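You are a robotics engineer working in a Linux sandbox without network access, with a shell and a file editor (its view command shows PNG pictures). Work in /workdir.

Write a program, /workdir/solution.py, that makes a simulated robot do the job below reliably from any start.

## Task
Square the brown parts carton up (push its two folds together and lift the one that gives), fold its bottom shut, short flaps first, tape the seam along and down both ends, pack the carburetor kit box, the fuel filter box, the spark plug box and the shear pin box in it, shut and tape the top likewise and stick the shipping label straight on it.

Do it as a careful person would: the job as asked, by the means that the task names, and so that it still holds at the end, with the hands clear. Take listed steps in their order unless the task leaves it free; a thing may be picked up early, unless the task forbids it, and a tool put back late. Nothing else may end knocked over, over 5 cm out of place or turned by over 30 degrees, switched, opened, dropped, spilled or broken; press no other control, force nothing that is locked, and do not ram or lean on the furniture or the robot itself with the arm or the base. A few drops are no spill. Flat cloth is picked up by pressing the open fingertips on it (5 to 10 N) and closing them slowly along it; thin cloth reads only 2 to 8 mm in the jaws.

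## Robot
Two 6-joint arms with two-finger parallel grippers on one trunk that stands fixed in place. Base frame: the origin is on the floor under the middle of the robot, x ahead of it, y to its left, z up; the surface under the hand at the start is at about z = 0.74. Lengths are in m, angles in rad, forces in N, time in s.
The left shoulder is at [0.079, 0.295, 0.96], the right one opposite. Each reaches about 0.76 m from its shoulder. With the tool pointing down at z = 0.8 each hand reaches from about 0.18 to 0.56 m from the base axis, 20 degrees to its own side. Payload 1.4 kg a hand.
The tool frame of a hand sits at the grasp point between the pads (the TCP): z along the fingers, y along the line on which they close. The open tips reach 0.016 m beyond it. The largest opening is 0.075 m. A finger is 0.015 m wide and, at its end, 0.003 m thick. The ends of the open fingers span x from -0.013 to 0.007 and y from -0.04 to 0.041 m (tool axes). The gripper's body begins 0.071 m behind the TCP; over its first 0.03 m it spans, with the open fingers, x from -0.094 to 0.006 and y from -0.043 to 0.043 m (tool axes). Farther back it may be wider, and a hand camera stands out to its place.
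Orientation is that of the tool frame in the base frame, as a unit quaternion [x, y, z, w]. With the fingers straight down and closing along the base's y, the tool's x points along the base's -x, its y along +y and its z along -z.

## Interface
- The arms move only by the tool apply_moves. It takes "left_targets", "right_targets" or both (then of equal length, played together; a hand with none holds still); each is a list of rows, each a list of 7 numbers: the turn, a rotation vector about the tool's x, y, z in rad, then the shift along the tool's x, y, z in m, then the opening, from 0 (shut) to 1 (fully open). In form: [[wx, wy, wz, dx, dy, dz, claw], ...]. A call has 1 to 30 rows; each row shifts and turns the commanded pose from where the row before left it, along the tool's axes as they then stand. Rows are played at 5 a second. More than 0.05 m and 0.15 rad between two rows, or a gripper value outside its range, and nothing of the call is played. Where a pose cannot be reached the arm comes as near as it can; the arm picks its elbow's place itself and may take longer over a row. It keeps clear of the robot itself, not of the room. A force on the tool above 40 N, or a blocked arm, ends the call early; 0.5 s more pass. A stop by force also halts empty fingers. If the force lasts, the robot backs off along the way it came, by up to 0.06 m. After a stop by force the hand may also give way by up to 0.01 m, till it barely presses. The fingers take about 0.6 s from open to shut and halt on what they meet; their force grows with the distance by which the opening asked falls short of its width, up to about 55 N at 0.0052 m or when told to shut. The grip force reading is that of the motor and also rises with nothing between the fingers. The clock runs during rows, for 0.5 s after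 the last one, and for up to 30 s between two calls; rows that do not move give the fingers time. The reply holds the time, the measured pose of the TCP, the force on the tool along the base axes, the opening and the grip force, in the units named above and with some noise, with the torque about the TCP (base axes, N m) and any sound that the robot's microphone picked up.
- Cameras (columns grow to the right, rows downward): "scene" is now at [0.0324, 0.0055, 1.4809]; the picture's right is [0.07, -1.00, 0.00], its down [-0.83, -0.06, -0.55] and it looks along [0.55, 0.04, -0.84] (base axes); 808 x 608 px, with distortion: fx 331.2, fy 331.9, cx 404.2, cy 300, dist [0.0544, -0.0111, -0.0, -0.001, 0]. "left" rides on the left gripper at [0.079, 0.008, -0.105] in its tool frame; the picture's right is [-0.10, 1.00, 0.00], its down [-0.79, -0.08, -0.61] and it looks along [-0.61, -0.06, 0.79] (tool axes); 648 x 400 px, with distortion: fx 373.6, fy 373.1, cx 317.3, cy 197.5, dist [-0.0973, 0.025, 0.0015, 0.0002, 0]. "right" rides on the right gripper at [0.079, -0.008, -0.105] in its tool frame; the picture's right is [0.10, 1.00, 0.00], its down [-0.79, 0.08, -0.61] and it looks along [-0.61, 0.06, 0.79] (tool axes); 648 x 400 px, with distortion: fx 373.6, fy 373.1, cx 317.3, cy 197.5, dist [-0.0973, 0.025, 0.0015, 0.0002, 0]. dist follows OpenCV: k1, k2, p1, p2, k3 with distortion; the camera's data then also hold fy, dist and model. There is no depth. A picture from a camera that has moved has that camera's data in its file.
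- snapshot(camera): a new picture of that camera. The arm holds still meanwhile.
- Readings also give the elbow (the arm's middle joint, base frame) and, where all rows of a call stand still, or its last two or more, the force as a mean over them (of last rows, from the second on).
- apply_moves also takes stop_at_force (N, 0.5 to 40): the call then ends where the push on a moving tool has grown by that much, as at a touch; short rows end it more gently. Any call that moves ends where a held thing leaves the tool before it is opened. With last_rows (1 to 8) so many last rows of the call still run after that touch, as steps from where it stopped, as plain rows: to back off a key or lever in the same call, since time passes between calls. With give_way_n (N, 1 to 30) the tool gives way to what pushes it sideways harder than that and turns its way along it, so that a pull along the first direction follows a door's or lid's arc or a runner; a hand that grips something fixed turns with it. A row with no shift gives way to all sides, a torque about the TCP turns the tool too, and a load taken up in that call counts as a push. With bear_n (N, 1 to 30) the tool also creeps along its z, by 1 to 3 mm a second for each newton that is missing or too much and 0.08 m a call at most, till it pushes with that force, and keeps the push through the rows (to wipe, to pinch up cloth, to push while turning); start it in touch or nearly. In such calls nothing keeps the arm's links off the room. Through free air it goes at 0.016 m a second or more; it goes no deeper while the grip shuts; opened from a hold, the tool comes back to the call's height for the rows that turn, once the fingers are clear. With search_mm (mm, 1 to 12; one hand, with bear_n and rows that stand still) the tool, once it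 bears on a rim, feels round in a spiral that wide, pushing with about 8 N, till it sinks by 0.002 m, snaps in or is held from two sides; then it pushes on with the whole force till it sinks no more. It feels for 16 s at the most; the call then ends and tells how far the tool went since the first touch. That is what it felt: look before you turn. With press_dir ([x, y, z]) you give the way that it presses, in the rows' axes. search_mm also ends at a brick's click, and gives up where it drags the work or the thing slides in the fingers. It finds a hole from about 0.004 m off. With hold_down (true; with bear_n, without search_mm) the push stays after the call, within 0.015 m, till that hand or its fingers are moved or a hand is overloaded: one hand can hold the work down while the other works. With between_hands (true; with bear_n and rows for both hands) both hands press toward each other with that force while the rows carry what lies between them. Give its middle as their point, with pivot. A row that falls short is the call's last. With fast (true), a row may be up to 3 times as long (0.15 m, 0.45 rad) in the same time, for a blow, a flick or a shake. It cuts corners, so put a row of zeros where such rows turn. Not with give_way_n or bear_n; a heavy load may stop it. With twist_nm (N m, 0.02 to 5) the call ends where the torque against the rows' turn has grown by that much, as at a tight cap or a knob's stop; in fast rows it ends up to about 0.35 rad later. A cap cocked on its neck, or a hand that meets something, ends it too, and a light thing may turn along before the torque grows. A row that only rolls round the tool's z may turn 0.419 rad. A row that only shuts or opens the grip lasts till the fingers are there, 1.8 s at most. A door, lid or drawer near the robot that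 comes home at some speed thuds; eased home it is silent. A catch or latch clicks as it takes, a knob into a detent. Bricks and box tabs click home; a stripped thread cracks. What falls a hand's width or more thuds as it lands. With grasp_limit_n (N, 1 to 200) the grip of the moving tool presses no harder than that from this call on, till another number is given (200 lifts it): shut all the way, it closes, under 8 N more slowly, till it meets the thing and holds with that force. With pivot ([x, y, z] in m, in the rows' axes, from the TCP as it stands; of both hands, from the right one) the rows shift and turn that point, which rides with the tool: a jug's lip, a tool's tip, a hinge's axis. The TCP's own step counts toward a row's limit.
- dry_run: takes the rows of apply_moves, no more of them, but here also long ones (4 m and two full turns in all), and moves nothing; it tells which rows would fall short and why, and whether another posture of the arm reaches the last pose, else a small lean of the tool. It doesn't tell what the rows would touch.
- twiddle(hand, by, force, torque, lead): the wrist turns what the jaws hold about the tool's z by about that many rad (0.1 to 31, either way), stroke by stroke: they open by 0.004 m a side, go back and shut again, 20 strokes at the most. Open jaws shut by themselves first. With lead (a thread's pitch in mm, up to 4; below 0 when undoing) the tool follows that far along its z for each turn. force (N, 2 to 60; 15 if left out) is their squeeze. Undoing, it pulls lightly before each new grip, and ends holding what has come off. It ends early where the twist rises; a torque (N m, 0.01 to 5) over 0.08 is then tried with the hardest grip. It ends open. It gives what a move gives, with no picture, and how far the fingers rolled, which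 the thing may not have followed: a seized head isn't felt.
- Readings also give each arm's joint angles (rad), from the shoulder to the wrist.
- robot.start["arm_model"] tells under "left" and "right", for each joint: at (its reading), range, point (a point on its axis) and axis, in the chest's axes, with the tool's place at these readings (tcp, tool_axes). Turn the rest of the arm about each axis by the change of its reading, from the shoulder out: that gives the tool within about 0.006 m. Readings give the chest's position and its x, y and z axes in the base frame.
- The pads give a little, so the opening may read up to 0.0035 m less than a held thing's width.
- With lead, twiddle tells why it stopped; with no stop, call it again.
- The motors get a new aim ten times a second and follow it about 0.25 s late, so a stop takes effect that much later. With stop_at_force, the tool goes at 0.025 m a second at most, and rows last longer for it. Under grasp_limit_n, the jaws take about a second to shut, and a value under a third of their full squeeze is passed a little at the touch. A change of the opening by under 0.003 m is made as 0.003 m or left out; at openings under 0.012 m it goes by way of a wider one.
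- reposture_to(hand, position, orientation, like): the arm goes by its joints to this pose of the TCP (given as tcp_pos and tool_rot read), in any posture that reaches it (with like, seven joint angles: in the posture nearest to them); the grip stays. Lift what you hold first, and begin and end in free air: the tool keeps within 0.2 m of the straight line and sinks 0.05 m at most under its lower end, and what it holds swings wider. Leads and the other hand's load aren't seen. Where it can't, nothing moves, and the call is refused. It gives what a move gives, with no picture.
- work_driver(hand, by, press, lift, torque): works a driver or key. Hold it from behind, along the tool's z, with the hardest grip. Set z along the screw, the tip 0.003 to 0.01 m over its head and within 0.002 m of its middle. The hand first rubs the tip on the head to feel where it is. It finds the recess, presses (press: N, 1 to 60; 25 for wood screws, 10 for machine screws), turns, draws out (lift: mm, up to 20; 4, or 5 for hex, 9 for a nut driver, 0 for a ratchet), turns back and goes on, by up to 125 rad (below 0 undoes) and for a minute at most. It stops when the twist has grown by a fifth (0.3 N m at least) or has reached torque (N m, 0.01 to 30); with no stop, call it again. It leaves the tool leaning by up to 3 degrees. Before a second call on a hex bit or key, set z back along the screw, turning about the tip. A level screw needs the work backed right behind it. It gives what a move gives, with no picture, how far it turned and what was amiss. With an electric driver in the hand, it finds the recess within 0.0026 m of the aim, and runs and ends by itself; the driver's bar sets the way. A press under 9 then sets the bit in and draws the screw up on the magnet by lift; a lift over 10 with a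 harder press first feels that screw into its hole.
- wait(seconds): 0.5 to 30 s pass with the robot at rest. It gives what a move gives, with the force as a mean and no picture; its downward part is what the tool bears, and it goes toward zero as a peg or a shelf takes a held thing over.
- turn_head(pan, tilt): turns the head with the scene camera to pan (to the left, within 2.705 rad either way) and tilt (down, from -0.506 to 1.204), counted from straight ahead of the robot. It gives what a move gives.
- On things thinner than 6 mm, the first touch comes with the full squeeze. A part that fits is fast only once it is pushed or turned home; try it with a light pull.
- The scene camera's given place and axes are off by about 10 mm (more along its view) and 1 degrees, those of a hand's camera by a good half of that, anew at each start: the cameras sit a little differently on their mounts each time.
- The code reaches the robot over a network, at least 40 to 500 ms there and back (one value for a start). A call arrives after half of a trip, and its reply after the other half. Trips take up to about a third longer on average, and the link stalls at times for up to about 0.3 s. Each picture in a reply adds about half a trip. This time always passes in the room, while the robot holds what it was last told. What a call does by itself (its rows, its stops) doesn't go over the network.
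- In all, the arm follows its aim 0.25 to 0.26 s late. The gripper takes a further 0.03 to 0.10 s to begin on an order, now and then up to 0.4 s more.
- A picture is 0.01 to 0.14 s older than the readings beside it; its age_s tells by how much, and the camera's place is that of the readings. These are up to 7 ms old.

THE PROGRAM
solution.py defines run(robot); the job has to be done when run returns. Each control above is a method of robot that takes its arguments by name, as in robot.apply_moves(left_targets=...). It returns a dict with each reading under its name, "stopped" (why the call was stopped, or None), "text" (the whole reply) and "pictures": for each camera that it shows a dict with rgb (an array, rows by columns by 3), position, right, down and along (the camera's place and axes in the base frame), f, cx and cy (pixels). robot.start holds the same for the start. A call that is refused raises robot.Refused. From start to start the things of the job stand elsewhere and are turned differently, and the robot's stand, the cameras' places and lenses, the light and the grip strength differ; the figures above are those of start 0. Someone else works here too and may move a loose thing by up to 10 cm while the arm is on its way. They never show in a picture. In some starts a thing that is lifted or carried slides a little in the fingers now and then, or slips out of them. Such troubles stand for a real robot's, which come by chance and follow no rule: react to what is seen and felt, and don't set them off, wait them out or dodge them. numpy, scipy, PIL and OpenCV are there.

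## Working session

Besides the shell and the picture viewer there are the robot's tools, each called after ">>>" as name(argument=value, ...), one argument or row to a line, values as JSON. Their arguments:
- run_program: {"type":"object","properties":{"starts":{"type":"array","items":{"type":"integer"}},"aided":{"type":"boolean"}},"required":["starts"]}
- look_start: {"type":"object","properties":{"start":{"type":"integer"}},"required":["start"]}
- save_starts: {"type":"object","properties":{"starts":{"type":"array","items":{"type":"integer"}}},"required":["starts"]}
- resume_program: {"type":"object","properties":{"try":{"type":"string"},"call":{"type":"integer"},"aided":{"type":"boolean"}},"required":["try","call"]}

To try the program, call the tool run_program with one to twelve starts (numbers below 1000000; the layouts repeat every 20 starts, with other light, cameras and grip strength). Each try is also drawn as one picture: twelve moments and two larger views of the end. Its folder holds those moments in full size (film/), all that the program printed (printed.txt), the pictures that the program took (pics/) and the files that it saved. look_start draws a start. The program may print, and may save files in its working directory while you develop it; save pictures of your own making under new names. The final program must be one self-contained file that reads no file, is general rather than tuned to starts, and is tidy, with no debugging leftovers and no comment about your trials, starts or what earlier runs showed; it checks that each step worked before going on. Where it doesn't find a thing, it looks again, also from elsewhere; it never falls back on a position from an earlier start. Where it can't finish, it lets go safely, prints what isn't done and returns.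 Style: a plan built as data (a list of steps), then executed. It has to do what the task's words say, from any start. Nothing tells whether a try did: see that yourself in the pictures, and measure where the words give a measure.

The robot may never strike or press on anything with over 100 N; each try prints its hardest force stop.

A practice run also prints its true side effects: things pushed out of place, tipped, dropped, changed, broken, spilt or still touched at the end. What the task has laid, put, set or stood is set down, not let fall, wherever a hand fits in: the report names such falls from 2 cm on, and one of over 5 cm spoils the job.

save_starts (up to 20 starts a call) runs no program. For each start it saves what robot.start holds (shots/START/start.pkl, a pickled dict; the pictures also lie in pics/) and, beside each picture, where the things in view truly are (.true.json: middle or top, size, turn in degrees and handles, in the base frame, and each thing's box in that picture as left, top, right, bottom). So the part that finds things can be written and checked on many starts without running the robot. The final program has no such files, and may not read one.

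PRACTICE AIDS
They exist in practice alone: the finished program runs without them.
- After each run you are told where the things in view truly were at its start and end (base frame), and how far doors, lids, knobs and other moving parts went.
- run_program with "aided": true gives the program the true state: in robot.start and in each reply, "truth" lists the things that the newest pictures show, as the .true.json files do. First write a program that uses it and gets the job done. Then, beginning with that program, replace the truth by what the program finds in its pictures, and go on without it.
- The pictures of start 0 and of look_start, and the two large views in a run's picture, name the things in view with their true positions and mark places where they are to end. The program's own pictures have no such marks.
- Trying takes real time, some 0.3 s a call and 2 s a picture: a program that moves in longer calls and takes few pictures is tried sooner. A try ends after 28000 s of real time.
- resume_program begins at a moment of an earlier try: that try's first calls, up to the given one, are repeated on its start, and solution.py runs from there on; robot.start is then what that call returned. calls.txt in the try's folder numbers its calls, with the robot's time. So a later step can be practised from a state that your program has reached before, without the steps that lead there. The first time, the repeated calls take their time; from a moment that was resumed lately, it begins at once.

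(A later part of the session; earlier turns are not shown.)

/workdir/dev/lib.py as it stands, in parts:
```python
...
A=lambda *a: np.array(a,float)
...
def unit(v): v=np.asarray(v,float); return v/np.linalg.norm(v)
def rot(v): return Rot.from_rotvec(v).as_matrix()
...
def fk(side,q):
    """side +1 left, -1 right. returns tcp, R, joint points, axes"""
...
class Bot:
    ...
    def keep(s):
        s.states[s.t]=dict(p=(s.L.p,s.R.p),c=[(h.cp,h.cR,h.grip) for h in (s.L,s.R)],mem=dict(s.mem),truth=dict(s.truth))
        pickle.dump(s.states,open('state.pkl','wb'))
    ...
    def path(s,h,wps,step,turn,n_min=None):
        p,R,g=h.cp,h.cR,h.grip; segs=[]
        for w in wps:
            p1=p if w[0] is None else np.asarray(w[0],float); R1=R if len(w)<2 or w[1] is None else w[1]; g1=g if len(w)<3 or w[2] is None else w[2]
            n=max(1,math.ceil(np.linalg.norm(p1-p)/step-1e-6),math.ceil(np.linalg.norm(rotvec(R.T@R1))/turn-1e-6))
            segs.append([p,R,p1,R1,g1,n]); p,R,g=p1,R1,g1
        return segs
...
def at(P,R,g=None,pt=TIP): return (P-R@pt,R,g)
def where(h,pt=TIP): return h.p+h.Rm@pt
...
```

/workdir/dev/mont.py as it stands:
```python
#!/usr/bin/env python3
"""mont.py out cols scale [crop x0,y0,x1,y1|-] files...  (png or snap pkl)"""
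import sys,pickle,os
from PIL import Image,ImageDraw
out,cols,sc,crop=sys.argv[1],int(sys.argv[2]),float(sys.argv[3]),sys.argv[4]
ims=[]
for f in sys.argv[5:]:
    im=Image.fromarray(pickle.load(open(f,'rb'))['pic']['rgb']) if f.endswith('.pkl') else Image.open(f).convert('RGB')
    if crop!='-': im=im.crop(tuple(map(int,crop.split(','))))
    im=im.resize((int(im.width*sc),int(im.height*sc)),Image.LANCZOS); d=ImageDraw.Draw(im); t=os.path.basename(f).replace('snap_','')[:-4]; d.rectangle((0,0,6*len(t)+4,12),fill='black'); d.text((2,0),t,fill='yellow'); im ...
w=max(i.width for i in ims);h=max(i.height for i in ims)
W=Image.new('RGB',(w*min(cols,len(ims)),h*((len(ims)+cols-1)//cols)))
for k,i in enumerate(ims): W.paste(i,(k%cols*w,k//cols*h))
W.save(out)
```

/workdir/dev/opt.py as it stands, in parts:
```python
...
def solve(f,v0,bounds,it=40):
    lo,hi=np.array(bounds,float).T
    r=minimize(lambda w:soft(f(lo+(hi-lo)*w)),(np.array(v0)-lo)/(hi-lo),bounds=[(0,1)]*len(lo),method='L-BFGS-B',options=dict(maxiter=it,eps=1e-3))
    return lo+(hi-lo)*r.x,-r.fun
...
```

>>> run_program(
  starts=[8,3,11,15],
  aided=true,
)

```text
start 8: the program ran to its end; ended at 65 s after 78 calls; force stops 0; side effects: none; picture: runs/061_start8/film.png
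truly, at the start (base frame, m): brown parts carton middle [0.43, 0.015, 0.742], turned -90.0 degrees; carburetor kit box middle [0.516, 0.378, 0.757], turned -5.0 degrees; brown parts carton inside top [0.383, 0.015, 0.818], turned -90.0 degrees; fuel filter box middle [0.53, 0.284, 0.761], turned -42.0 degrees; spark plug box middle [0.313, 0.286, 0.753], turned 172.0 degrees; shear pin box middle [0.327, 0.404, 0.755], turned -26.0 degrees; shipping label middle [0.6, -0.305, 0.815], turned -90.0 degrees; brown parts carton back bottom flap middle [0.339, -0.135, 0.751], turned to 0.0 degrees (shut 90.0, open 0.0); brown parts carton front bottom flap middle [0.339, 0.015, 0.742], turned to 0.0 degrees (shut 90.0, open 0.0); brown parts carton left bottom flap middle [0.343, 0.045, 0.748], turned to 0.0 degrees (shut 90.0, open 0.0); brown parts carton back wall middle [0.43, -0.135, 0.751], turned to 178.0 degrees (shut 90.0, open 0.0); brown parts carton left wall middle [0.43, 0.045, 0.748], turned to 2.0 degrees (shut 90.0, open 0.0); brown parts carton left top flap middle [0.517, 0.045, 0.748], turned to 0.0 degrees (shut 90.0, open 0.0); brown parts carton back top flap middle [0.521, -0.135, 0.751], turned to 0.0 degrees (shut 90.0, open 0.0); brown parts carton front top flap middle [0.521, 0.015, 0.742], turned to 0.0 degrees (shut 90.0, open 0.0)
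truly, at the end (base frame, m): carburetor kit box middle [0.516, 0.378, 0.757], turned -5.0 degrees; brown parts carton inside top [0.383, 0.015, 0.818], turned -90.0 degrees; fuel filter box middle [0.53, 0.284, 0.761], turned -42.0 degrees; spark plug box middle [0.313, 0.286, 0.753], turned 172.0 degrees; shear pin box middle [0.327, 0.404, 0.755], turned -26.0 degrees; shipping label middle [0.6, -0.305, 0.815], turned -90.0 degrees; red tape gun middle [0.439, -0.441, 0.769], turned 2.0 degrees
truly, parts that move: brown parts carton back bottom flap turns from 90 (shut) to 0 (open) degrees: 0 at the start, 0 to 0 on the way, 0 at the end; brown parts carton front bottom flap turns from 90 (shut) to 0 (open) degrees: 0 at the start, 0 to 0 on the way, 0 at the end; brown parts carton left bottom flap turns from 90 (shut) to 0 (open) degrees: 0 at the start, 0 to 0 on the way, 0 at the end; brown parts carton back wall turns from 90 (shut) to 0 (open) degrees: 178 at the start, 178 to 178 on the way, 178 at the end; brown parts carton left wall turns from 90 (shut) to 0 (open) degrees: 2 at the start, 2 to 2 on the way, 2 at the end; brown parts carton left top flap turns from 90 (shut) to 0 (open) degrees: 0 at the start, 0 to 0 on the way, 0 at the end; brown parts carton back top flap turns from 90 (shut) to 0 (open) degrees: 0 at the start, 0 to 0 on the way, 0 at the end; brown parts carton front top flap turns from 90 (shut) to 0 (open) degrees: 0 at the start, 0 to 0 on the way, 0 at the end

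start 3: the program ran to its end; ended at 69 s after 78 calls; force stops 0; side effects: none; picture: runs/061_start3/film.png
truly, at the start (base frame, m): brown parts carton middle [0.38, 0.039, 0.742], turned -104.0 degrees; carburetor kit box middle [0.379, 0.309, 0.757], turned 57.0 degrees; brown parts carton inside top [0.335, 0.051, 0.818], turned -104.0 degrees; fuel filter box middle [0.516, 0.23, 0.761], turned -168.0 degrees; spark plug box middle [0.216, 0.236, 0.753], turned -124.0 degrees; shear pin box middle [0.267, 0.447, 0.755], turned 1.0 degrees; shipping label middle [0.514, -0.214, 0.815], turned -105.0 degrees; brown parts carton back bottom flap middle [0.255, -0.084, 0.751], turned to 0.0 degrees (shut 90.0, open 0.0); brown parts carton front bottom flap middle [0.292, 0.062, 0.742], turned to 0.0 degrees (shut 90.0, open 0.0); brown parts carton left bottom flap middle [0.303, 0.09, 0.748], turned to 0.0 degrees (shut 90.0, open 0.0); brown parts carton back wall middle [0.343, -0.106, 0.751], turned to 178.0 degrees (shut 90.0, open 0.0); brown parts carton left wall middle [0.388, 0.068, 0.748], turned to 2.0 degrees (shut 90.0, open 0.0); brown parts carton back top flap middle [0.432, -0.129, 0.751], turned to 0.0 degrees (shut 90.0, open 0.0); brown parts carton front top flap middle [0.469, 0.016, 0.742], turned to 0.0 degrees (shut 90.0, open 0.0); brown parts carton left top flap middle [0.472, 0.047, 0.748], turned to 0.0 degrees (shut 90.0, open 0.0); label feeder middle [0.539, -0.221, 0.777], turned -105.0 degrees
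truly, at the end (base frame, m): brown parts carton middle [0.38, 0.039, 0.742], turned -104.0 degrees; carburetor kit box middle [0.379, 0.309, 0.757], turned 57.0 degrees; brown parts carton inside top [0.335, 0.051, 0.818], turned -104.0 degrees; fuel filter box middle [0.516, 0.23, 0.761], turned -168.0 degrees; spark plug box middle [0.216, 0.236, 0.753], turned -124.0 degrees; shear pin box middle [0.267, 0.447, 0.755], turned 1.0 degrees; shipping label middle [0.514, -0.214, 0.815], turned -105.0 degrees; red tape gun middle [0.352, -0.396, 0.769], turned -5.0 degrees
truly, parts that move: brown parts carton back bottom flap turns from 90 (shut) to 0 (open) degrees: 0 at the start, 0 to 0 on the way, 0 at the end; brown parts carton front bottom flap turns from 90 (shut) to 0 (open) degrees: 0 at the start, 0 to 0 on the way, 0 at the end; brown parts carton left bottom flap turns from 90 (shut) to 0 (open) degrees: 0 at the start, 0 to 0 on the way, 0 at the end; brown parts carton back wall turns from 90 (shut) to 0 (open) degrees: 178 at the start, 178 to 178 on the way, 178 at the end; brown parts carton left wall turns from 90 (shut) to 0 (open) degrees: 2 at the start, 2 to 2 on the way, 2 at the end; brown parts carton back top flap turns from 90 (shut) to 0 (open) degrees: 0 at the start, 0 to 0 on the way, 0 at the end; brown parts carton front top flap turns from 90 (shut) to 0 (open) degrees: 0 at the start, 0 to 0 on the way, 0 at the end; brown parts carton left top flap turns from 90 (shut) to 0 (open) degrees: 0 at the start, 0 to 0 on the way, 0 at the end

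start 11: the program ran to its end; ended at 67 s after 78 calls; force stops 0; side effects: none; picture: runs/061_start11/film.png
truly, at the start (base frame, m): brown parts carton middle [0.373, -0.058, 0.742], turned -119.0 degrees; carburetor kit box middle [0.488, 0.278, 0.757], turned 83.0 degrees; brown parts carton inside top [0.332, -0.035, 0.818], turned -119.0 degrees; fuel filter box middle [0.453, 0.157, 0.761], turned -93.0 degrees; spark plug box middle [0.355, 0.337, 0.753], turned -129.0 degrees; shear pin box middle [0.375, 0.135, 0.755], turned 122.0 degrees; shipping label middle [0.595, -0.313, 0.815], turned -100.0 degrees; brown parts carton back wall middle [0.301, -0.189, 0.751], turned to 178.0 degrees (shut 90.0, open 0.0); brown parts carton back bottom flap middle [0.221, -0.145, 0.751], turned to 0.0 degrees (shut 90.0, open 0.0); brown parts carton back top flap middle [0.38, -0.233, 0.751], turned to 0.0 degrees (shut 90.0, open 0.0); brown parts carton left wall middle [0.388, -0.032, 0.748], turned to 2.0 degrees (shut 90.0, open 0.0); brown parts carton front bottom flap middle [0.294, -0.014, 0.742], turned to 0.0 degrees (shut 90.0, open 0.0); brown parts carton left bottom flap middle [0.312, 0.011, 0.748], turned to 0.0 degrees (shut 90.0, open 0.0); brown parts carton front top flap middle [0.453, -0.102, 0.742], turned to 0.0 degrees (shut 90.0, open 0.0); brown parts carton left top flap middle [0.464, -0.074, 0.748], turned to 0.0 degrees (shut 90.0, open 0.0); red tape gun middle [0.379, -0.37, 0.769], turned 2.0 degrees
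truly, at the end (base frame, m): brown parts carton middle [0.373, -0.058, 0.742], turned -119.0 degrees; carburetor kit box middle [0.488, 0.278, 0.757], turned 83.0 degrees; brown parts carton inside top [0.332, -0.035, 0.818], turned -119.0 degrees; fuel filter box middle [0.453, 0.157, 0.761], turned -93.0 degrees; spark plug box middle [0.355, 0.337, 0.753], turned -129.0 degrees; shear pin box middle [0.375, 0.135, 0.755], turned 122.0 degrees; shipping label middle [0.595, -0.313, 0.815], turned -100.0 degrees; red tape gun middle [0.379, -0.37, 0.769], turned 2.0 degrees; brown parts carton back top flap middle [0.38, -0.233, 0.751], turned to 0.0 degrees (shut 90.0, open 0.0); brown parts carton back wall middle [0.301, -0.189, 0.751], turned to 178.0 degrees (shut 90.0, open 0.0)
truly, parts that move: brown parts carton back wall turns from 90 (shut) to 0 (open) degrees: 178 at the start, 178 to 178 on the way, 178 at the end; brown parts carton back bottom flap turns from 90 (shut) to 0 (open) degrees: 0 at the start, 0 to 0 on the way, 0 at the end; brown parts carton back top flap turns from 90 (shut) to 0 (open) degrees: 0 at the start, 0 to 0 on the way, 0 at the end; brown parts carton left wall turns from 90 (shut) to 0 (open) degrees: 2 at the start, 2 to 2 on the way, 2 at the end; brown parts carton front bottom flap turns from 90 (shut) to 0 (open) degrees: 0 at the start, 0 to 0 on the way, 0 at the end; brown parts carton left bottom flap turns from 90 (shut) to 0 (open) degrees: 0 at the start, 0 to 0 on the way, 0 at the end; brown parts carton front top flap turns from 90 (shut) to 0 (open) degrees: 0 at the start, 0 to 0 on the way, 0 at the end; brown parts carton left top flap turns from 90 (shut) to 0 (open) degrees: 0 at the start, 0 to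 0 on the way, 0 at the end

start 15: the program ran to its end; ended at 64 s after 78 calls; force stops 0; side effects: none; picture: runs/061_start15/film.png
truly, at the start (base frame, m): brown parts carton middle [0.458, 0.03, 0.742], turned -116.0 degrees; carburetor kit box middle [0.443, 0.468, 0.757], turned -20.0 degrees; brown parts carton inside top [0.416, 0.051, 0.818], turned -116.0 degrees; fuel filter box middle [0.617, 0.147, 0.761], turned 27.0 degrees; spark plug box middle [0.519, 0.317, 0.753], turned 148.0 degrees; shear pin box middle [0.373, 0.285, 0.755], turned 50.0 degrees; shipping label middle [0.598, -0.238, 0.815], turned -91.0 degrees; brown parts carton back bottom flap middle [0.31, -0.063, 0.751], turned to 0.0 degrees (shut 90.0, open 0.0); brown parts carton back wall middle [0.391, -0.104, 0.751], turned to 178.0 degrees (shut 90.0, open 0.0); brown parts carton front bottom flap middle [0.377, 0.071, 0.742], turned to 0.0 degrees (shut 90.0, open 0.0); brown parts carton left bottom flap middle [0.393, 0.096, 0.748], turned to 0.0 degrees (shut 90.0, open 0.0); brown parts carton back top flap middle [0.473, -0.145, 0.751], turned to 0.0 degrees (shut 90.0, open 0.0); brown parts carton left wall middle [0.472, 0.057, 0.748], turned to 2.0 degrees (shut 90.0, open 0.0); brown parts carton front top flap middle [0.54, -0.011, 0.742], turned to 0.0 degrees (shut 90.0, open 0.0); brown parts carton left top flap middle [0.55, 0.018, 0.748], turned to 0.0 degrees (shut 90.0, open 0.0); label feeder middle [0.624, -0.238, 0.777], turned -91.0 degrees
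truly, at the end (base frame, m): brown parts carton middle [0.458, 0.03, 0.742], turned -116.0 degrees; carburetor kit box middle [0.443, 0.468, 0.757], turned -20.0 degrees; brown parts carton inside top [0.416, 0.051, 0.818], turned -116.0 degrees; fuel filter box middle [0.617, 0.147, 0.761], turned 27.0 degrees; spark plug box middle [0.519, 0.317, 0.753], turned 148.0 degrees; shear pin box middle [0.373, 0.285, 0.755], turned 50.0 degrees; shipping label middle [0.598, -0.238, 0.815], turned -91.0 degrees; red tape gun middle [0.437, -0.426, 0.769], turned -19.0 degrees
truly, parts that move: brown parts carton back bottom flap turns from 90 (shut) to 0 (open) degrees: 0 at the start, 0 to 0 on the way, 0 at the end; brown parts carton back wall turns from 90 (shut) to 0 (open) degrees: 178 at the start, 178 to 178 on the way, 178 at the end; brown parts carton front bottom flap turns from 90 (shut) to 0 (open) degrees: 0 at the start, 0 to 0 on the way, 0 at the end; brown parts carton left bottom flap turns from 90 (shut) to 0 (open) degrees: 0 at the start, 0 to 0 on the way, 0 at the end; brown parts carton back top flap turns from 90 (shut) to 0 (open) degrees: 0 at the start, 0 to 0 on the way, 0 at the end; brown parts carton left wall turns from 90 (shut) to 0 (open) degrees: 2 at the start, 2 to 2 on the way, 2 at the end; brown parts carton front top flap turns from 90 (shut) to 0 (open) degrees: 0 at the start, 0 to 0 on the way, 0 at the end; brown parts carton left top flap turns from 90 (shut) to 0 (open) degrees: 0 at the start, 0 to 0 on the way, 0 at the end
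```

```bash
cd /workdir; ls runs | tail -5; D=$(dev/last); python3 dev/mont.py pics/a.png 6 .45 - $(ls $D/snap*left*.pkl $D/snap*right*.pkl | head -24); python3 -c "import cv2; print(cv2.__version__, hasattr(cv2,'SIFT_create'))"; grep -c reach $D/log.txt
```

```text
060_start8
061_start11
061_start15
061_start3
061_start8
4.12.0 True
8
```

View /workdir/pics/a.png

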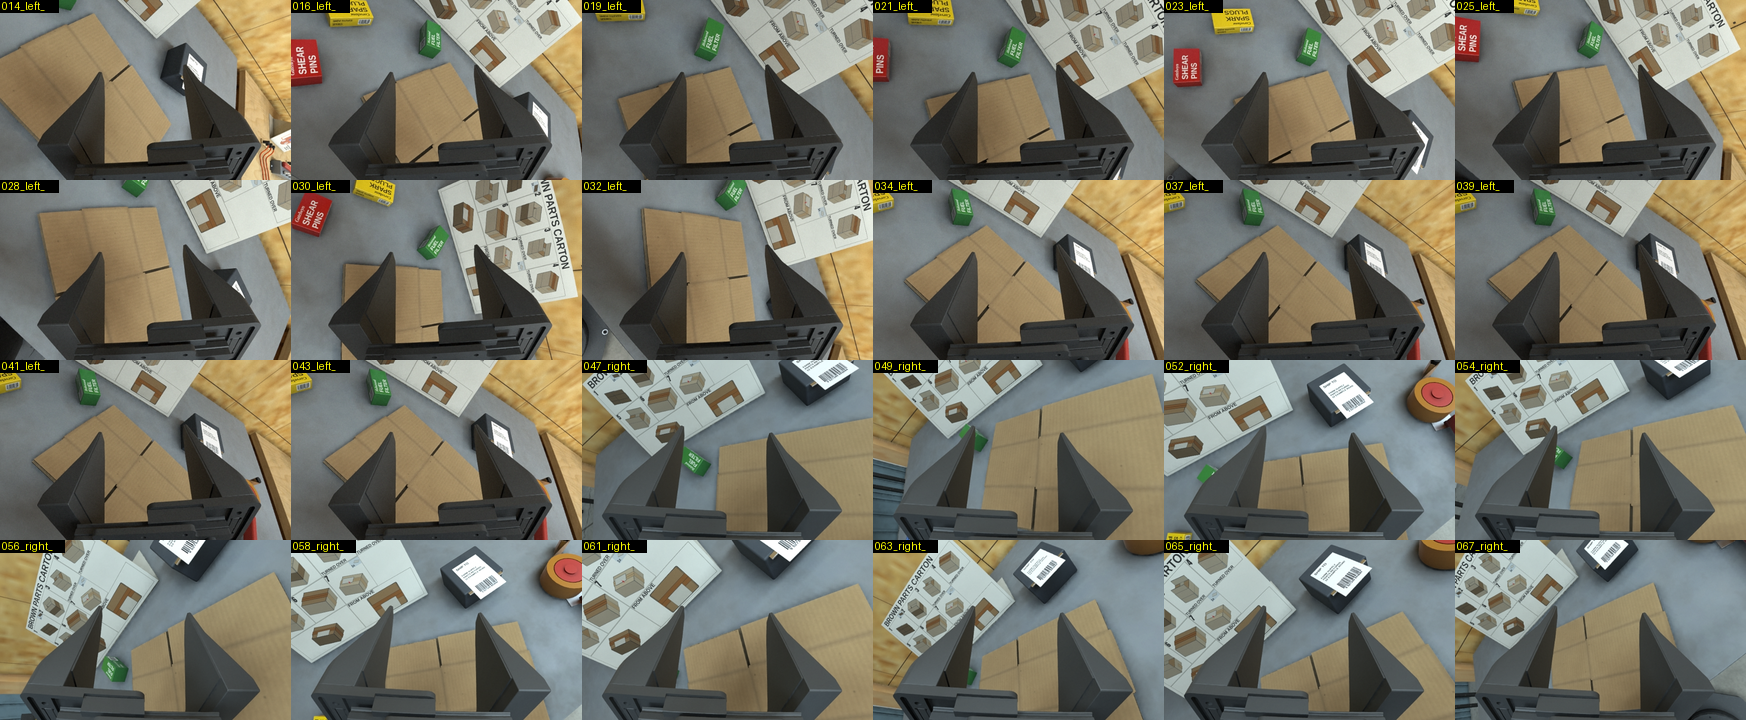

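```bash
cd /workdir; cat > dev/ba.py <<'E'
import sys,glob; sys.path.insert(0,'/workdir/dev')
from lib import *
from scipy.optimize import least_squares
def load(D):
    V=[]
    for f in sorted(glob.glob(D+'/snap_*.pkl')):
        d=pickle.load(open(f,'rb')); cam=f.split('_')[-2]; d['cam']=cam; d['file']=f; V.append(d)
    return V
def feats(v):
    pic=v['pic']; g=cv2.cvtColor(pic['rgb'],cv2.COLOR_RGB2GRAY)
    k,d=cv2.SIFT_create(1500,contrastThreshold=.02).detectAndCompute(g,None)
    uv=np.array([p.pt for p in k])-.25; d=np.sqrt(d/d.sum(1,keepdims=True))
    K=np.array([[pic['f'],0,pic['cx']],[0,pic['fy'],pic['cy']],[0,0,1]])
    n=cv2.undistortPoints(uv.reshape(-1,1,2),K,np.array(pic['dist'],float)).reshape(-1,2)
    v['n']=np.c_[n,np.ones(len(n))]; v['n']/=np.linalg.norm(v['n'],axis=1,keepdims=True); v['d']=d; v['uv']=uv
    v['C']=np.array(pic['position']); v['W']=np.c_[pic['right'],pic['down'],pic['along']]
def pairs(V):
    out=[]
    for i,a in enumerate(V):
        for j in range(i):
            b=V[j]; base=np.linalg.norm(a['C']-b['C'])
            if base<.03: continue
            S=a['d']@b['d'].T; k=S.argmax(1); best=S[np.arange(len(k)),k]; mut=S.argmax(0)[k]==np.arange(len(k))
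            S[np.arange(len(k)),k]=-1; sec=S.max(1)
            m=np.where(mut&((1-best)<.6*(1-sec)))[0]
            if len(m)<8: continue
            ra=a['n'][m]@a['W'].T; rb=b['n'][k[m]]@b['W'].T
            same=np.linalg.norm(a['uv'][m]-b['uv'][k[m]],axis=1)<2.5
            nrm=np.cross(unit(a['C']-b['C']),ra); nrm/=np.linalg.norm(nrm,axis=1,keepdims=True)
            m=m[(np.abs((nrm*rb).sum(1))<.25)&~same]
            if len(m)<8: continue
            pa=a['n'][m,:2]/a['n'][m,2:]; pb=b['n'][k[m],:2]/b['n'][k[m],2:]
            E,inl=cv2.findEssentialMat(pa,pb,np.eye(3),cv2.RANSAC,.999,.003)
            if E is None or inl.sum()<8: continue
            m=m[inl.ravel()>0]; out.append((i,j,m,k[m]))
    return out
def tracks(V,P):
    par={}
    def find(x):
        while par.setdefault(x,x)!=x: par[x]=par[par[x]]; x=par[x]
        return x
    key=lambda i,m:(i,)+tuple(V[i]['uv'][m].round(1))
    idx={}
    for i,j,ma,mb in P:
        for x,y in zip(ma,mb):
            a,b=key(i,x),key(j,y); idx[a]=x; idx[b]=y; par[find(a)]=find(b)
    T={}
    for x in list(par): T.setdefault(find(x),[]).append((x[0],idx[x]))
    T=[t for t in T.values() if len({v for v,_ in t})==len(t)]
    ti=np.array([k for k,t in enumerate(T) for _ in t]); vi=np.array([v for t in T for v,_ in t]); n=np.array([V[v]['n'][m] for t in T for v,m in t])
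    return ti,vi,n
def tri(Cs,Ws,ti,vi,n,w):
    r=np.einsum('kij,kj->ki',Ws[vi],n); M=(np.eye(3)-r[:,:,None]*r[:,None,:])*w[:,None,None]; N=ti.max()+1
    Am=np.zeros((N,3,3)); bv=np.zeros((N,3)); np.add.at(Am,ti,M); np.add.at(bv,ti,np.einsum('kij,kj->ki',M,Cs[vi]))
    P=np.linalg.solve(Am+1e-6*np.eye(3),(bv+1e-6*A(.6,0,.8))[...,None])[...,0]
    d=P[ti]-Cs[vi]; dist=np.linalg.norm(d,axis=1); e=d/dist[:,None]-r
    return P,e*370,dist
if __name__=='__main__':
    for D in sys.argv[1:]:
        V=load(D); t=time.time()
        for v in V: feats(v)
        P=pairs(V); T=tracks(V,P); print(D,len(V),len(P),T[0].max()+1,len(T[0]),round(time.time()-t,1),np.bincount(T[1],minlength=len(V)))
        for v in V: v.pop('d')
        pickle.dump((V,T),open(D+'/tracks.pkl','wb'))
E
python3 dev/ba.py runs/061_start8 runs/061_start3 runs/061_start11 runs/061_start15
cat > dev/ba2.py <<'E'
from ba import *
def gravity(side,q):
    p,R,P,Ax=fk(side,q); tau=np.zeros(6)
    for m,c,nj in ((1.0,(P[1]+P[2])/2,2),(.9,(P[2]+P[3])/2,3),(.4,(P[3]+P[4])/2,4),(.35,P[4],5),(.55,p-R@A(.04,0,.09),6)):
        tau[:nj]+=np.einsum('ij,ij->i',np.cross(c-P[:nj],A(0,0,-9.81*m)),Ax[:nj])
    return tau
def poses(V,x,model):
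    Cs=[];Ws=[]
    for k,v in enumerate(V):
        if v['cam']=='scene':
            e=x[:6]; Cs.append(v['C']+v['W']@e[:3]); Ws.append(v['W']@rot(e[3:])); continue
        side=1 if v['cam']=='left' else -1; y=x[6:24] if side>0 else x[24:42]; p,R,q,o=v['L' if side>0 else 'R']
        if 'fk' not in v: v['fk']=fk(side,q)[:2]; v['g']=gravity(side,q)
        p0,R0=v['fk']; p1,R1=fk(side,q+y[:6]+y[12:18]*v['g'])[:2]; D=R1@R0.T
        W=D@v['W']; Cs.append(p1+D@(v['C']-p0)+W@y[6:9]); Ws.append(W@rot(y[9:12]))
    return np.array(Cs),np.array(Ws)
def fit(V,T,sag=0.):
    ti,vi,n=T; arm=[.04]*6+[.005]*3+[.01]*3+list(A(1,1,1,8,8,8)*.005*sag+1e-7); sg=A(.008,.008,.012,.015,.015,.015,*arm,*arm)
    x=np.zeros(42); w=np.ones(len(ti))
    for it,sc in enumerate((30,15,8,4,2,1.5,1,1,1,1)):
        Cs,Ws=poses(V,x*sg,0); P,e,dist=tri(Cs,Ws,ti,vi,n,w); wt=w/np.clip(dist,.2,2)**2
        P,e,dist=tri(Cs,Ws,ti,vi,n,wt); r=np.linalg.norm(e,axis=1); w=1/(1+(r/sc)**2)*(dist>.15)+1e-4
        wt=w/np.clip(dist,.2,2)**2
        f=lambda x:np.r_[(tri(*poses(V,x*sg,0),ti,vi,n,wt)[1]*np.sqrt(w)[:,None]).ravel()/(3*sc),x]
        f0=f(x); J=np.array([(f(x+d*1e-3)-f0)/1e-3 for d in np.eye(42)]).T; x=x-np.linalg.lstsq(J,f0,rcond=None)[0]
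    return x*sg,r,P,np.sqrt(np.diag(np.linalg.inv(J.T@J)))*sg
if __name__=='__main__':
  for D in sys.argv[1:]:
    V,T=pickle.load(open(D+'/tracks.pkl','rb'))
    for sag in (0,1):
        x,r,P,sd=fit(V,T,sag); print(D,sag,'median',np.median(r).round(2),'<1:',(r<1).mean().round(2))
        print('  scene',(x[:3]*1e3).round(),np.degrees(x[3:6]).round(1))
        for y in (x[6:24],x[24:42]): print('  arm',np.degrees(y[:6]).round(1),(y[6:9]*1e3).round(),np.degrees(y[9:12]).round(1),(y[12:]*1e3).round(1) if sag else '')
    print('  sd',np.degrees(sd[6:12]).round(1),np.degrees(sd[24:30]).round(1)); print('  per view',np.array([np.median(r[T[1]==k]) if (T[1]==k).any() else -1 for k in range(len(V))]).round(1))
E
cd dev; time python3 ba2.py ../runs/061_start8 ../runs/061_start3 ../runs/061_start11 ../runs/061_start15
```

```text
runs/061_start8 42 766 1749 9945 7.7 [286 364 424 516 386 374  87 275 327 237 295 315 320 312 110 345 176 140 332 151 147 139 145 342 129 109 344 127 130 182 135 302 101 218 154 136 327 135 181 184 170 336]
runs/061_start3 42 762 2203 11486 11.5 [312 383 430 486 482 386 103 293 329 227 297 300 350 359  99 384 153 167 321 164 169 175 149 332 306 234 342 181 306 211 196 309 167 250 195 259 349 183 274 262 270 342]
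runs/061_start11 42 767 1917 10612 8.4 [250 315 399 384 393 327 203 288 262 245 238 222 251 263 230 253 281 207 279 212 232 226 224 305 240 266 301 164 273 158 196 266 134 231 178 240 295 189 226 226 232 308]
runs/061_start15 42 766 1936 10519 8.5 [232 317 369 450 366 343 141 297 303 238 313 312 298 276  85 384 155 178 309 185 172 162 183 297 248 160 308 162 221 202 188 282 135 251 229 224 313 215 229 257 229 301]
../runs/061_start8 0 median 0.69 <1: 0.63
  scene [ 6. 34.  8.] [-0.1 -0.3  0.4]
  arm [ 0.8 -0.7  1.4  2.7  2.9 -3. ] [-0.  1.  6.] [ 0.4 -0.  -0.5] 
  arm [ 0.3  0.5 -0.4  2.6 -3.  -2. ] [-0.  3. -4.] [ 0.6  0.1 -0.1] 
../runs/061_start8 1 median 0.64 <1: 0.65
  scene [ 8. 34. 10.] [-0.1 -0.3  0.5]
  arm [ 1.1  2.9 -0.1  2.7  3.   0. ] [ 1. -1.  4.] [ 0.8 -1.4  1.6] [ 0.  -3.6 -0.5 -1.2 -1.4 -3. ]
  arm [-0.2  1.6 -1.3  2.3 -2.9  0.6] [-1.  3. -2.] [ 0.5  1.2 -2.1] [ -0.   -0.7   1.3   5.5  14.8 -12.9]
  sd [0.2 0.6 0.5 0.2 0.2 0.5] [0.1 0.4 0.3 0.3 0.2 0.5]
  per view [0.5 0.8 1.1 1.3 1.1 0.4 3.3 0.4 0.3 0.9 0.5 0.6 0.6 0.3 0.7 1.3 1.5 0.6 0.3 0.4 0.3 0.5 0.8 0.3 1.8 2.2 0.3 1.7 0.9 0.5 1.2 0.3 0.9 1.  2.  1.1 0.3 0.6 1.  0.5 0.5 0.3]
../runs/061_start3 0 median 0.92 <1: 0.52
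  scene [ -41. -153.   32.] [-12.7   2.9   0.4]
  arm [ 0.9  2.   1.4 -0.  -2.9  3.9] [-4. -2.  3.] [-1.1 -1.3 -0. ] 
  arm [-0.   4.   0.3 -0.4  0.4 -0.3] [ 4.  9. -1.] [-0.5 -0.1 -0.2] 
../runs/061_start3 1 median 0.9 <1: 0.53
  scene [ -29. -137.   35.] [-12.    1.1  -0.9]
  arm [ 0.  -0.7  1.7 -0.5 -2.8  4. ] [-7.  1. -4.] [-1.7 -0.7  0. ] [  0.    1.3  10.5 -11.3  -3.6  -1.6]
  arm [ 1.3  2.   0.1 -1.3  0.  -1.6] [ 5. 15.  1.] [ 0.1 -0.6 -0.2] [ -0.    0.9   4.7  11.5 -23.4 -26.8]
  sd [0.2 0.6 0.4 0.3 0.3 0.6] [0.1 0.4 0.2 0.2 0.1 0.6]
  per view [4.9 5.9 8.3 7.9 6.6 0.4 5.6 0.8 0.5 0.7 1.  0.7 1.  0.4 1.8 0.8 0.8 0.6 0.4 0.6 0.4 0.5 0.9 0.5 0.8 0.9 0.4 2.3 1.2 0.7 1.4 0.3 0.6 0.8 0.7 0.8 0.4 0.7 0.7 0.6 0.6 0.4]
../runs/061_start11 0 median 0.92 <1: 0.53
  scene [ -43. -145.    9.] [-12.3   2.1  -0.4]
  arm [ 2.   0.6  1.3 -0.5  2.6 -0.9] [-1.  2.  3.] [-0.7 -0.2 -0.1] 
  arm [-0.3  1.8  0.1 -0.3 -0.1  1.4] [ 1.  3. -0.] [-0.  -0.6 -0. ] 
../runs/061_start11 1 median 0.94 <1: 0.52
  scene [ -51. -156.   31.] [-14.    2.8  -1.1]
  arm [ 1.6  3.2 -1.  -1.3  1.5 -0.6] [-4.  9. -4.] [-0.8 -0.1  0.1] [ -0.   -2.7   9.5 -17.5 -52.6   1. ]
  arm [-0.3  1.4 -0.5 -0.3 -0.5  1.1] [ 3. 11.  0.] [ 0.1 -0.5 -0.2] [-0.   1.   3.6  4.3 -9.5  6.5]
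  sd [0.2 0.6 0.4 0.2 0.2 0.6] [0.1 0.4 0.3 0.2 0.1 0.6]
  per view [3.1 6.6 6.9 9.9 8.5 0.7 3.1 0.4 0.6 0.8 0.9 0.7 0.8 0.7 0.8 1.5 0.6 0.9 0.6 0.6 0.5 0.5 1.2 0.6 1.6 0.5 0.6 2.9 1.3 0.9 0.8 0.6 0.7 0.6 0.7 0.6 0.6 0.8 0.7 0.5 0.6 0.6]
../runs/061_start15 0 median 0.6 <1: 0.68
  scene [-2.  7. -4.] [ 0.3  0.8 -0.6]
  arm [ 1.8 -2.1  1.8 -3.4 -1.9  2.3] [-6.  5. -8.] [0.4 0.3 0.2] 
  arm [-0.6  0.5 -0.1  2.5  1.6  0.1] [-5.  2. -8.] [0.1 0.5 0.6] 
../runs/061_start15 1 median 0.55 <1: 0.7
  scene [ -5.   5. -11.] [ 0.4  0.7 -0.7]
  arm [ 1.2 -4.4  1.4 -5.1 -3.7  1.8] [  5.   7. -19.] [-0.1 -1.3  0.4] [  -0.     1.9    9.1    4.  -103.1   -9.1]
  arm [-0.3 -2.1  0.4  2.   1.3 -0.7] [-8.  3. -8.] [0.4 0.7 0.6] [ -0.    1.9   1.3  17.3  -8.1 -14.4]
  sd [0.2 0.7 0.5 0.3 0.2 0.6] [0.1 0.4 0.3 0.2 0.1 0.5]
  per view [0.5 0.6 0.7 0.8 0.8 0.3 2.8 0.5 0.3 0.9 0.9 0.4 0.5 0.3 1.5 0.5 0.7 0.6 0.3 0.5 0.5 0.6 1.  0.3 0.7 1.4 0.3 1.1 0.7 0.5 0.9 0.3 0.8 0.9 1.5 0.5 0.3 0.4 0.7 0.5 0.4 0.3]
real	0m17.338s
user	0m26.092s
sys	0m0.191s
```

```bash
cd /workdir/dev; cat > ba3.py <<'E'
from ba2 import *
def sub(T,keep):
    ti,vi,n=T; m=keep[vi]; cnt=np.bincount(ti[m],minlength=ti.max()+1); m&=cnt[ti]>=3
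    _,t2=np.unique(ti[m],return_inverse=True); return t2,vi[m],n[m]
def free(V,T,x,sp=.003,sr=.01):
    """per-view corrections, alternating"""
    ti,vi,n=T; Cs,Ws=poses(V,x,0); C0,W0=Cs.copy(),Ws.copy(); w=np.ones(len(ti)); E=np.zeros((len(V),6))
    for it in range(40):
        P,e,dist=tri(Cs,Ws,ti,vi,n,w); r=np.linalg.norm(e,axis=1); w=1/(1+(r/max(.7,4-it*.3))**2)*(dist>.15)+1e-4
        for k in np.unique(vi):
            m=vi==k
            def f(y):
                d=P[ti[m]]-C0[k]-y[:3]; d/=np.linalg.norm(d,axis=1,keepdims=True)
                return np.r_[((d-n[m]@(rot(y[3:])@W0[k]).T)*370*np.sqrt(w[m])[:,None]).ravel(),y[:3]/sp,y[3:]/sr]
            f0=f(E[k]); J=np.array([(f(E[k]+d*1e-5)-f0)/1e-5 for d in np.eye(6)]).T; E[k]-=np.linalg.lstsq(J,f0,rcond=None)[0]
            Cs[k]=C0[k]+E[k,:3]; Ws[k]=rot(E[k,3:])@W0[k]
    return E,r,P
def check_truth(V,T,P,r):
    tr={t['name']:t for v in V for t in v['truth'] or []}; good=np.bincount(T[0],r<1)>=4; out=[]
    for k,h in (('shipping label',.815),('carburetor kit box',.774),('fuel filter box',.782),('spark plug box',.766),('shear pin box',.77)):
        c=A(*tr[k]['centre']); m=good&(np.linalg.norm(P[:,:2]-c[:2],axis=1)<.04)&(abs(P[:,2]-h)<.03)
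        if m.sum()>3: out.append(f"{k[:4]} n{m.sum()} dz{(np.median(P[m,2])-h)*1e3:.0f}")
    return out
if __name__=='__main__':
  for D in sys.argv[1:]:
    V,T0=pickle.load(open(D+'/tracks.pkl','rb')); T=sub(T0,np.array([v['cam']!='scene' for v in V]))
    for sag in (0,1):
        x,r,P,sd=fit(V,T,sag); print(D,sag,'median',np.median(r).round(2),'<1:',(r<1).mean().round(2),check_truth(V,T,P,r))
        for y in (x[6:24],x[24:42]): print('  arm',np.degrees(y[:6]).round(1),(y[6:9]*1e3).round(),np.degrees(y[9:12]).round(1),(y[12:]*1e3).round(1) if sag else '')
        if sag==0:
            E,r2,P=free(V,T,x); k=np.unique(T[1]); print('  free',np.median(r2).round(2),(E[k,:3].std(0)*1e3).round(1),np.degrees(E[k,3:].std(0)).round(2),np.degrees(np.linalg.norm(E[k,3:],axis=1)).round(1))
E
python3 ba3.py ../runs/061_start8 ../runs/061_start3 ../runs/061_start11 ../runs/061_start15; grep reach ../runs/061_start8/log.txt | head -3 | cut -c1-400
```

```text
../runs/061_start8 0 median 0.82 <1: 0.58 ['carb n4 dz-7', 'fuel n20 dz-7', 'spar n4 dz-8']
  arm [ 2.8 -0.2  2.   3.   2.7 -4.8] [ 8. -5. 13.] [-0.7 -0.6 -3.3] 
  arm [-1.   2.4  0.2  1.7 -3.8 -0.9] [ 8.  9. -7.] [ 0.2 -0.  -0.4] 
  free 0.26 [1.6 1.9 1.4] [0.33 0.29 0.28] [1.1 0.1 0.1 0.2 0.3 0.2 0.3 0.7 0.3 0.4 0.4 0.4 0.4 0.4 0.3 0.3 0.7 0.4 0.4 0.2 0.4 0.6 0.6 0.2 1.  0.8 0.8 0.9]
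../runs/061_start8 1 median 0.88 <1: 0.55 ['fuel n15 dz-7', 'spar n9 dz-4']
  arm [ 3.3  4.4 -0.8  2.8  2.1 -2.9] [ 7. -3.  5.] [-0.4 -1.5 -1.9] [  0.   -4.3   4.8   5.3 -22.4  -3.5]
  arm [-1.6  4.3 -1.2  1.7 -3.9 -0.3] [ 11.  14. -11.] [-0.1  0.2 -0.2] [-0.  -0.7  3.4 -9.8  2.9  3.7]
../runs/061_start3 0 median 0.76 <1: 0.62 ['ship n12 dz-8', 'carb n17 dz-3', 'fuel n55 dz-12']
  arm [ 1.5 -1.8  2.3  0.2 -1.4  9.6] [  2. -13. -15.] [-0.9 -4.1  3.9] 
  arm [ 0.7 -1.1  2.3 -0.4  0.9 -3.2] [ 20.   9. -11.] [ 0.9 -3.6 -0.2] 
  free 0.35 [4.5 4.1 3. ] [0.48 0.38 0.48] [2.4 1.  1.3 1.1 0.7 1.  0.6 0.7 0.4 0.5 0.3 0.4 0.4 0.5 0.8 0.8 0.8 0.5 1.1 0.9 0.7 0.3 0.2 0.4 1.  0.2 0.3 0.3]
../runs/061_start3 1 median 0.7 <1: 0.66 ['ship n10 dz4', 'carb n20 dz-7', 'fuel n54 dz-7']
  arm [ 1.3  1.6 -3.4  0.1 -4.9 -0.6] [-14.  27. -19.] [ 0.7  1.  -1.2] [  0.    1.4  14.7  -0.8 -89.7  34.3]
  arm [-1.6 -2.5  3.3 -1.3 -0.8 -1.3] [25. 30. -8.] [ 0.5 -2.5 -0.9] [  0.    2.8   6.6  -3.  -49.2 -64.4]
../runs/061_start11 0 median 0.67 <1: 0.69 ['ship n4 dz-10', 'carb n48 dz-11', 'fuel n53 dz-8', 'shea n9 dz-9']
  arm [ 1.4 -0.4  1.3 -0.3  2.8 -1.4] [-2.  4. -0.] [-0.2 -0.1 -0.3] 
  arm [ 0.3  1.4 -0.3 -0.1  0.2  0.7] [-3. -1. -2.] [ 0.  -0.6  0.2] 
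  free 0.21 [0.8 1.1 0.9] [0.22 0.09 0.14] [0.4 0.3 0.1 0.2 0.2 0.2 0.2 0.1 0.2 0.2 0.2 0.2 0.2 0.3 0.1 0.5 0.2 0.2 0.8 0.1 0.3 0.2 0.3 0.1 0.6 0.3 0.2 0.3]
../runs/061_start11 1 median 0.61 <1: 0.73 ['ship n6 dz-9', 'carb n45 dz-11', 'fuel n54 dz-8', 'shea n17 dz-7']
  arm [ 1.1  0.1  0.6 -1.2  1.5 -2. ] [-2.  7. -5.] [-0.1 -0.3 -0.5] [  0.   -0.5   3.4   1.8 -67.   -5.4]
  arm [ 0.4  0.8 -0.2 -0.4  0.   0.4] [-3.  0. -3.] [ 0.1 -0.6  0.2] [-0.   0.6  1.1  7.5 -5.4  5.9]
../runs/061_start15 0 median 0.91 <1: 0.54 ['ship n4 dz-6', 'fuel n5 dz-6', 'spar n4 dz0']
  arm [ 8.2 -2.6 -0.  -0.6 -0.6 18. ] [ 62.   7. -25.] [  2.  -12.9   9. ] 
  arm [-4.6 -2.9  3.2  2.   1.2  1.6] [ 17.  10. -12.] [ 0.5 -1.  -1.1] 
  free 0.38 [4.2 3.3 4. ] [0.48 0.33 0.55] [1.3 0.8 0.5 0.2 0.4 0.7 0.5 1.4 0.1 1.3 1.3 1.3 1.2 1.2 0.6 0.9 0.3 0.5 1.1 0.5 0.8 0.5 0.4 0.7 0.7 0.3 0.2 0.3]
../runs/061_start15 1 median 0.83 <1: 0.57 ['ship n5 dz7', 'fuel n6 dz12', 'spar n26 dz8', 'shea n10 dz17']
  arm [  3.3 -13.2   1.8  -3.1   0.3   7.2] [ 16.   2. -17.] [ 0.7 -2.5  2.6] [ -0.   17.6  14.3  72.7 130.3 -33. ]
  arm [ 0.5 -6.   2.6  2.2  1.2 -0.7] [ -2.   5. -10.] [0.4 0.1 0.4] [  0.    4.4   1.7  18.1 -10.4  -8.3]
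#33  L 360,80,956 e-10,-43,-34 F0,-4,-2 o75  left hand out of reach, approached as far as the arm can: row 6 (row 6: joint 6 at its end (1 is at the shoulder); short by 0.005 m and 0.14 rad) | C[430,15,742]y-90t0 lw2.0
#36  L 360,79,956 e-81,-65,32 F0,-4,-1 o75  left hand out of reach, approached as far as the arm can: row 1 (row 1: joint 6 at its end (1 is at the shoulder); short by 0.007 m and 0.122 rad) | lw2.0
#38  L 359,80,956 e-59,-83,30 F-1,-3,-2 o75  left hand out of reach, approached as far as the arm can: row 1 (row 1: joint 6 at its end (1 is at the shoulder); short by 0.008 m and 0.14 rad) | lw2.0
```

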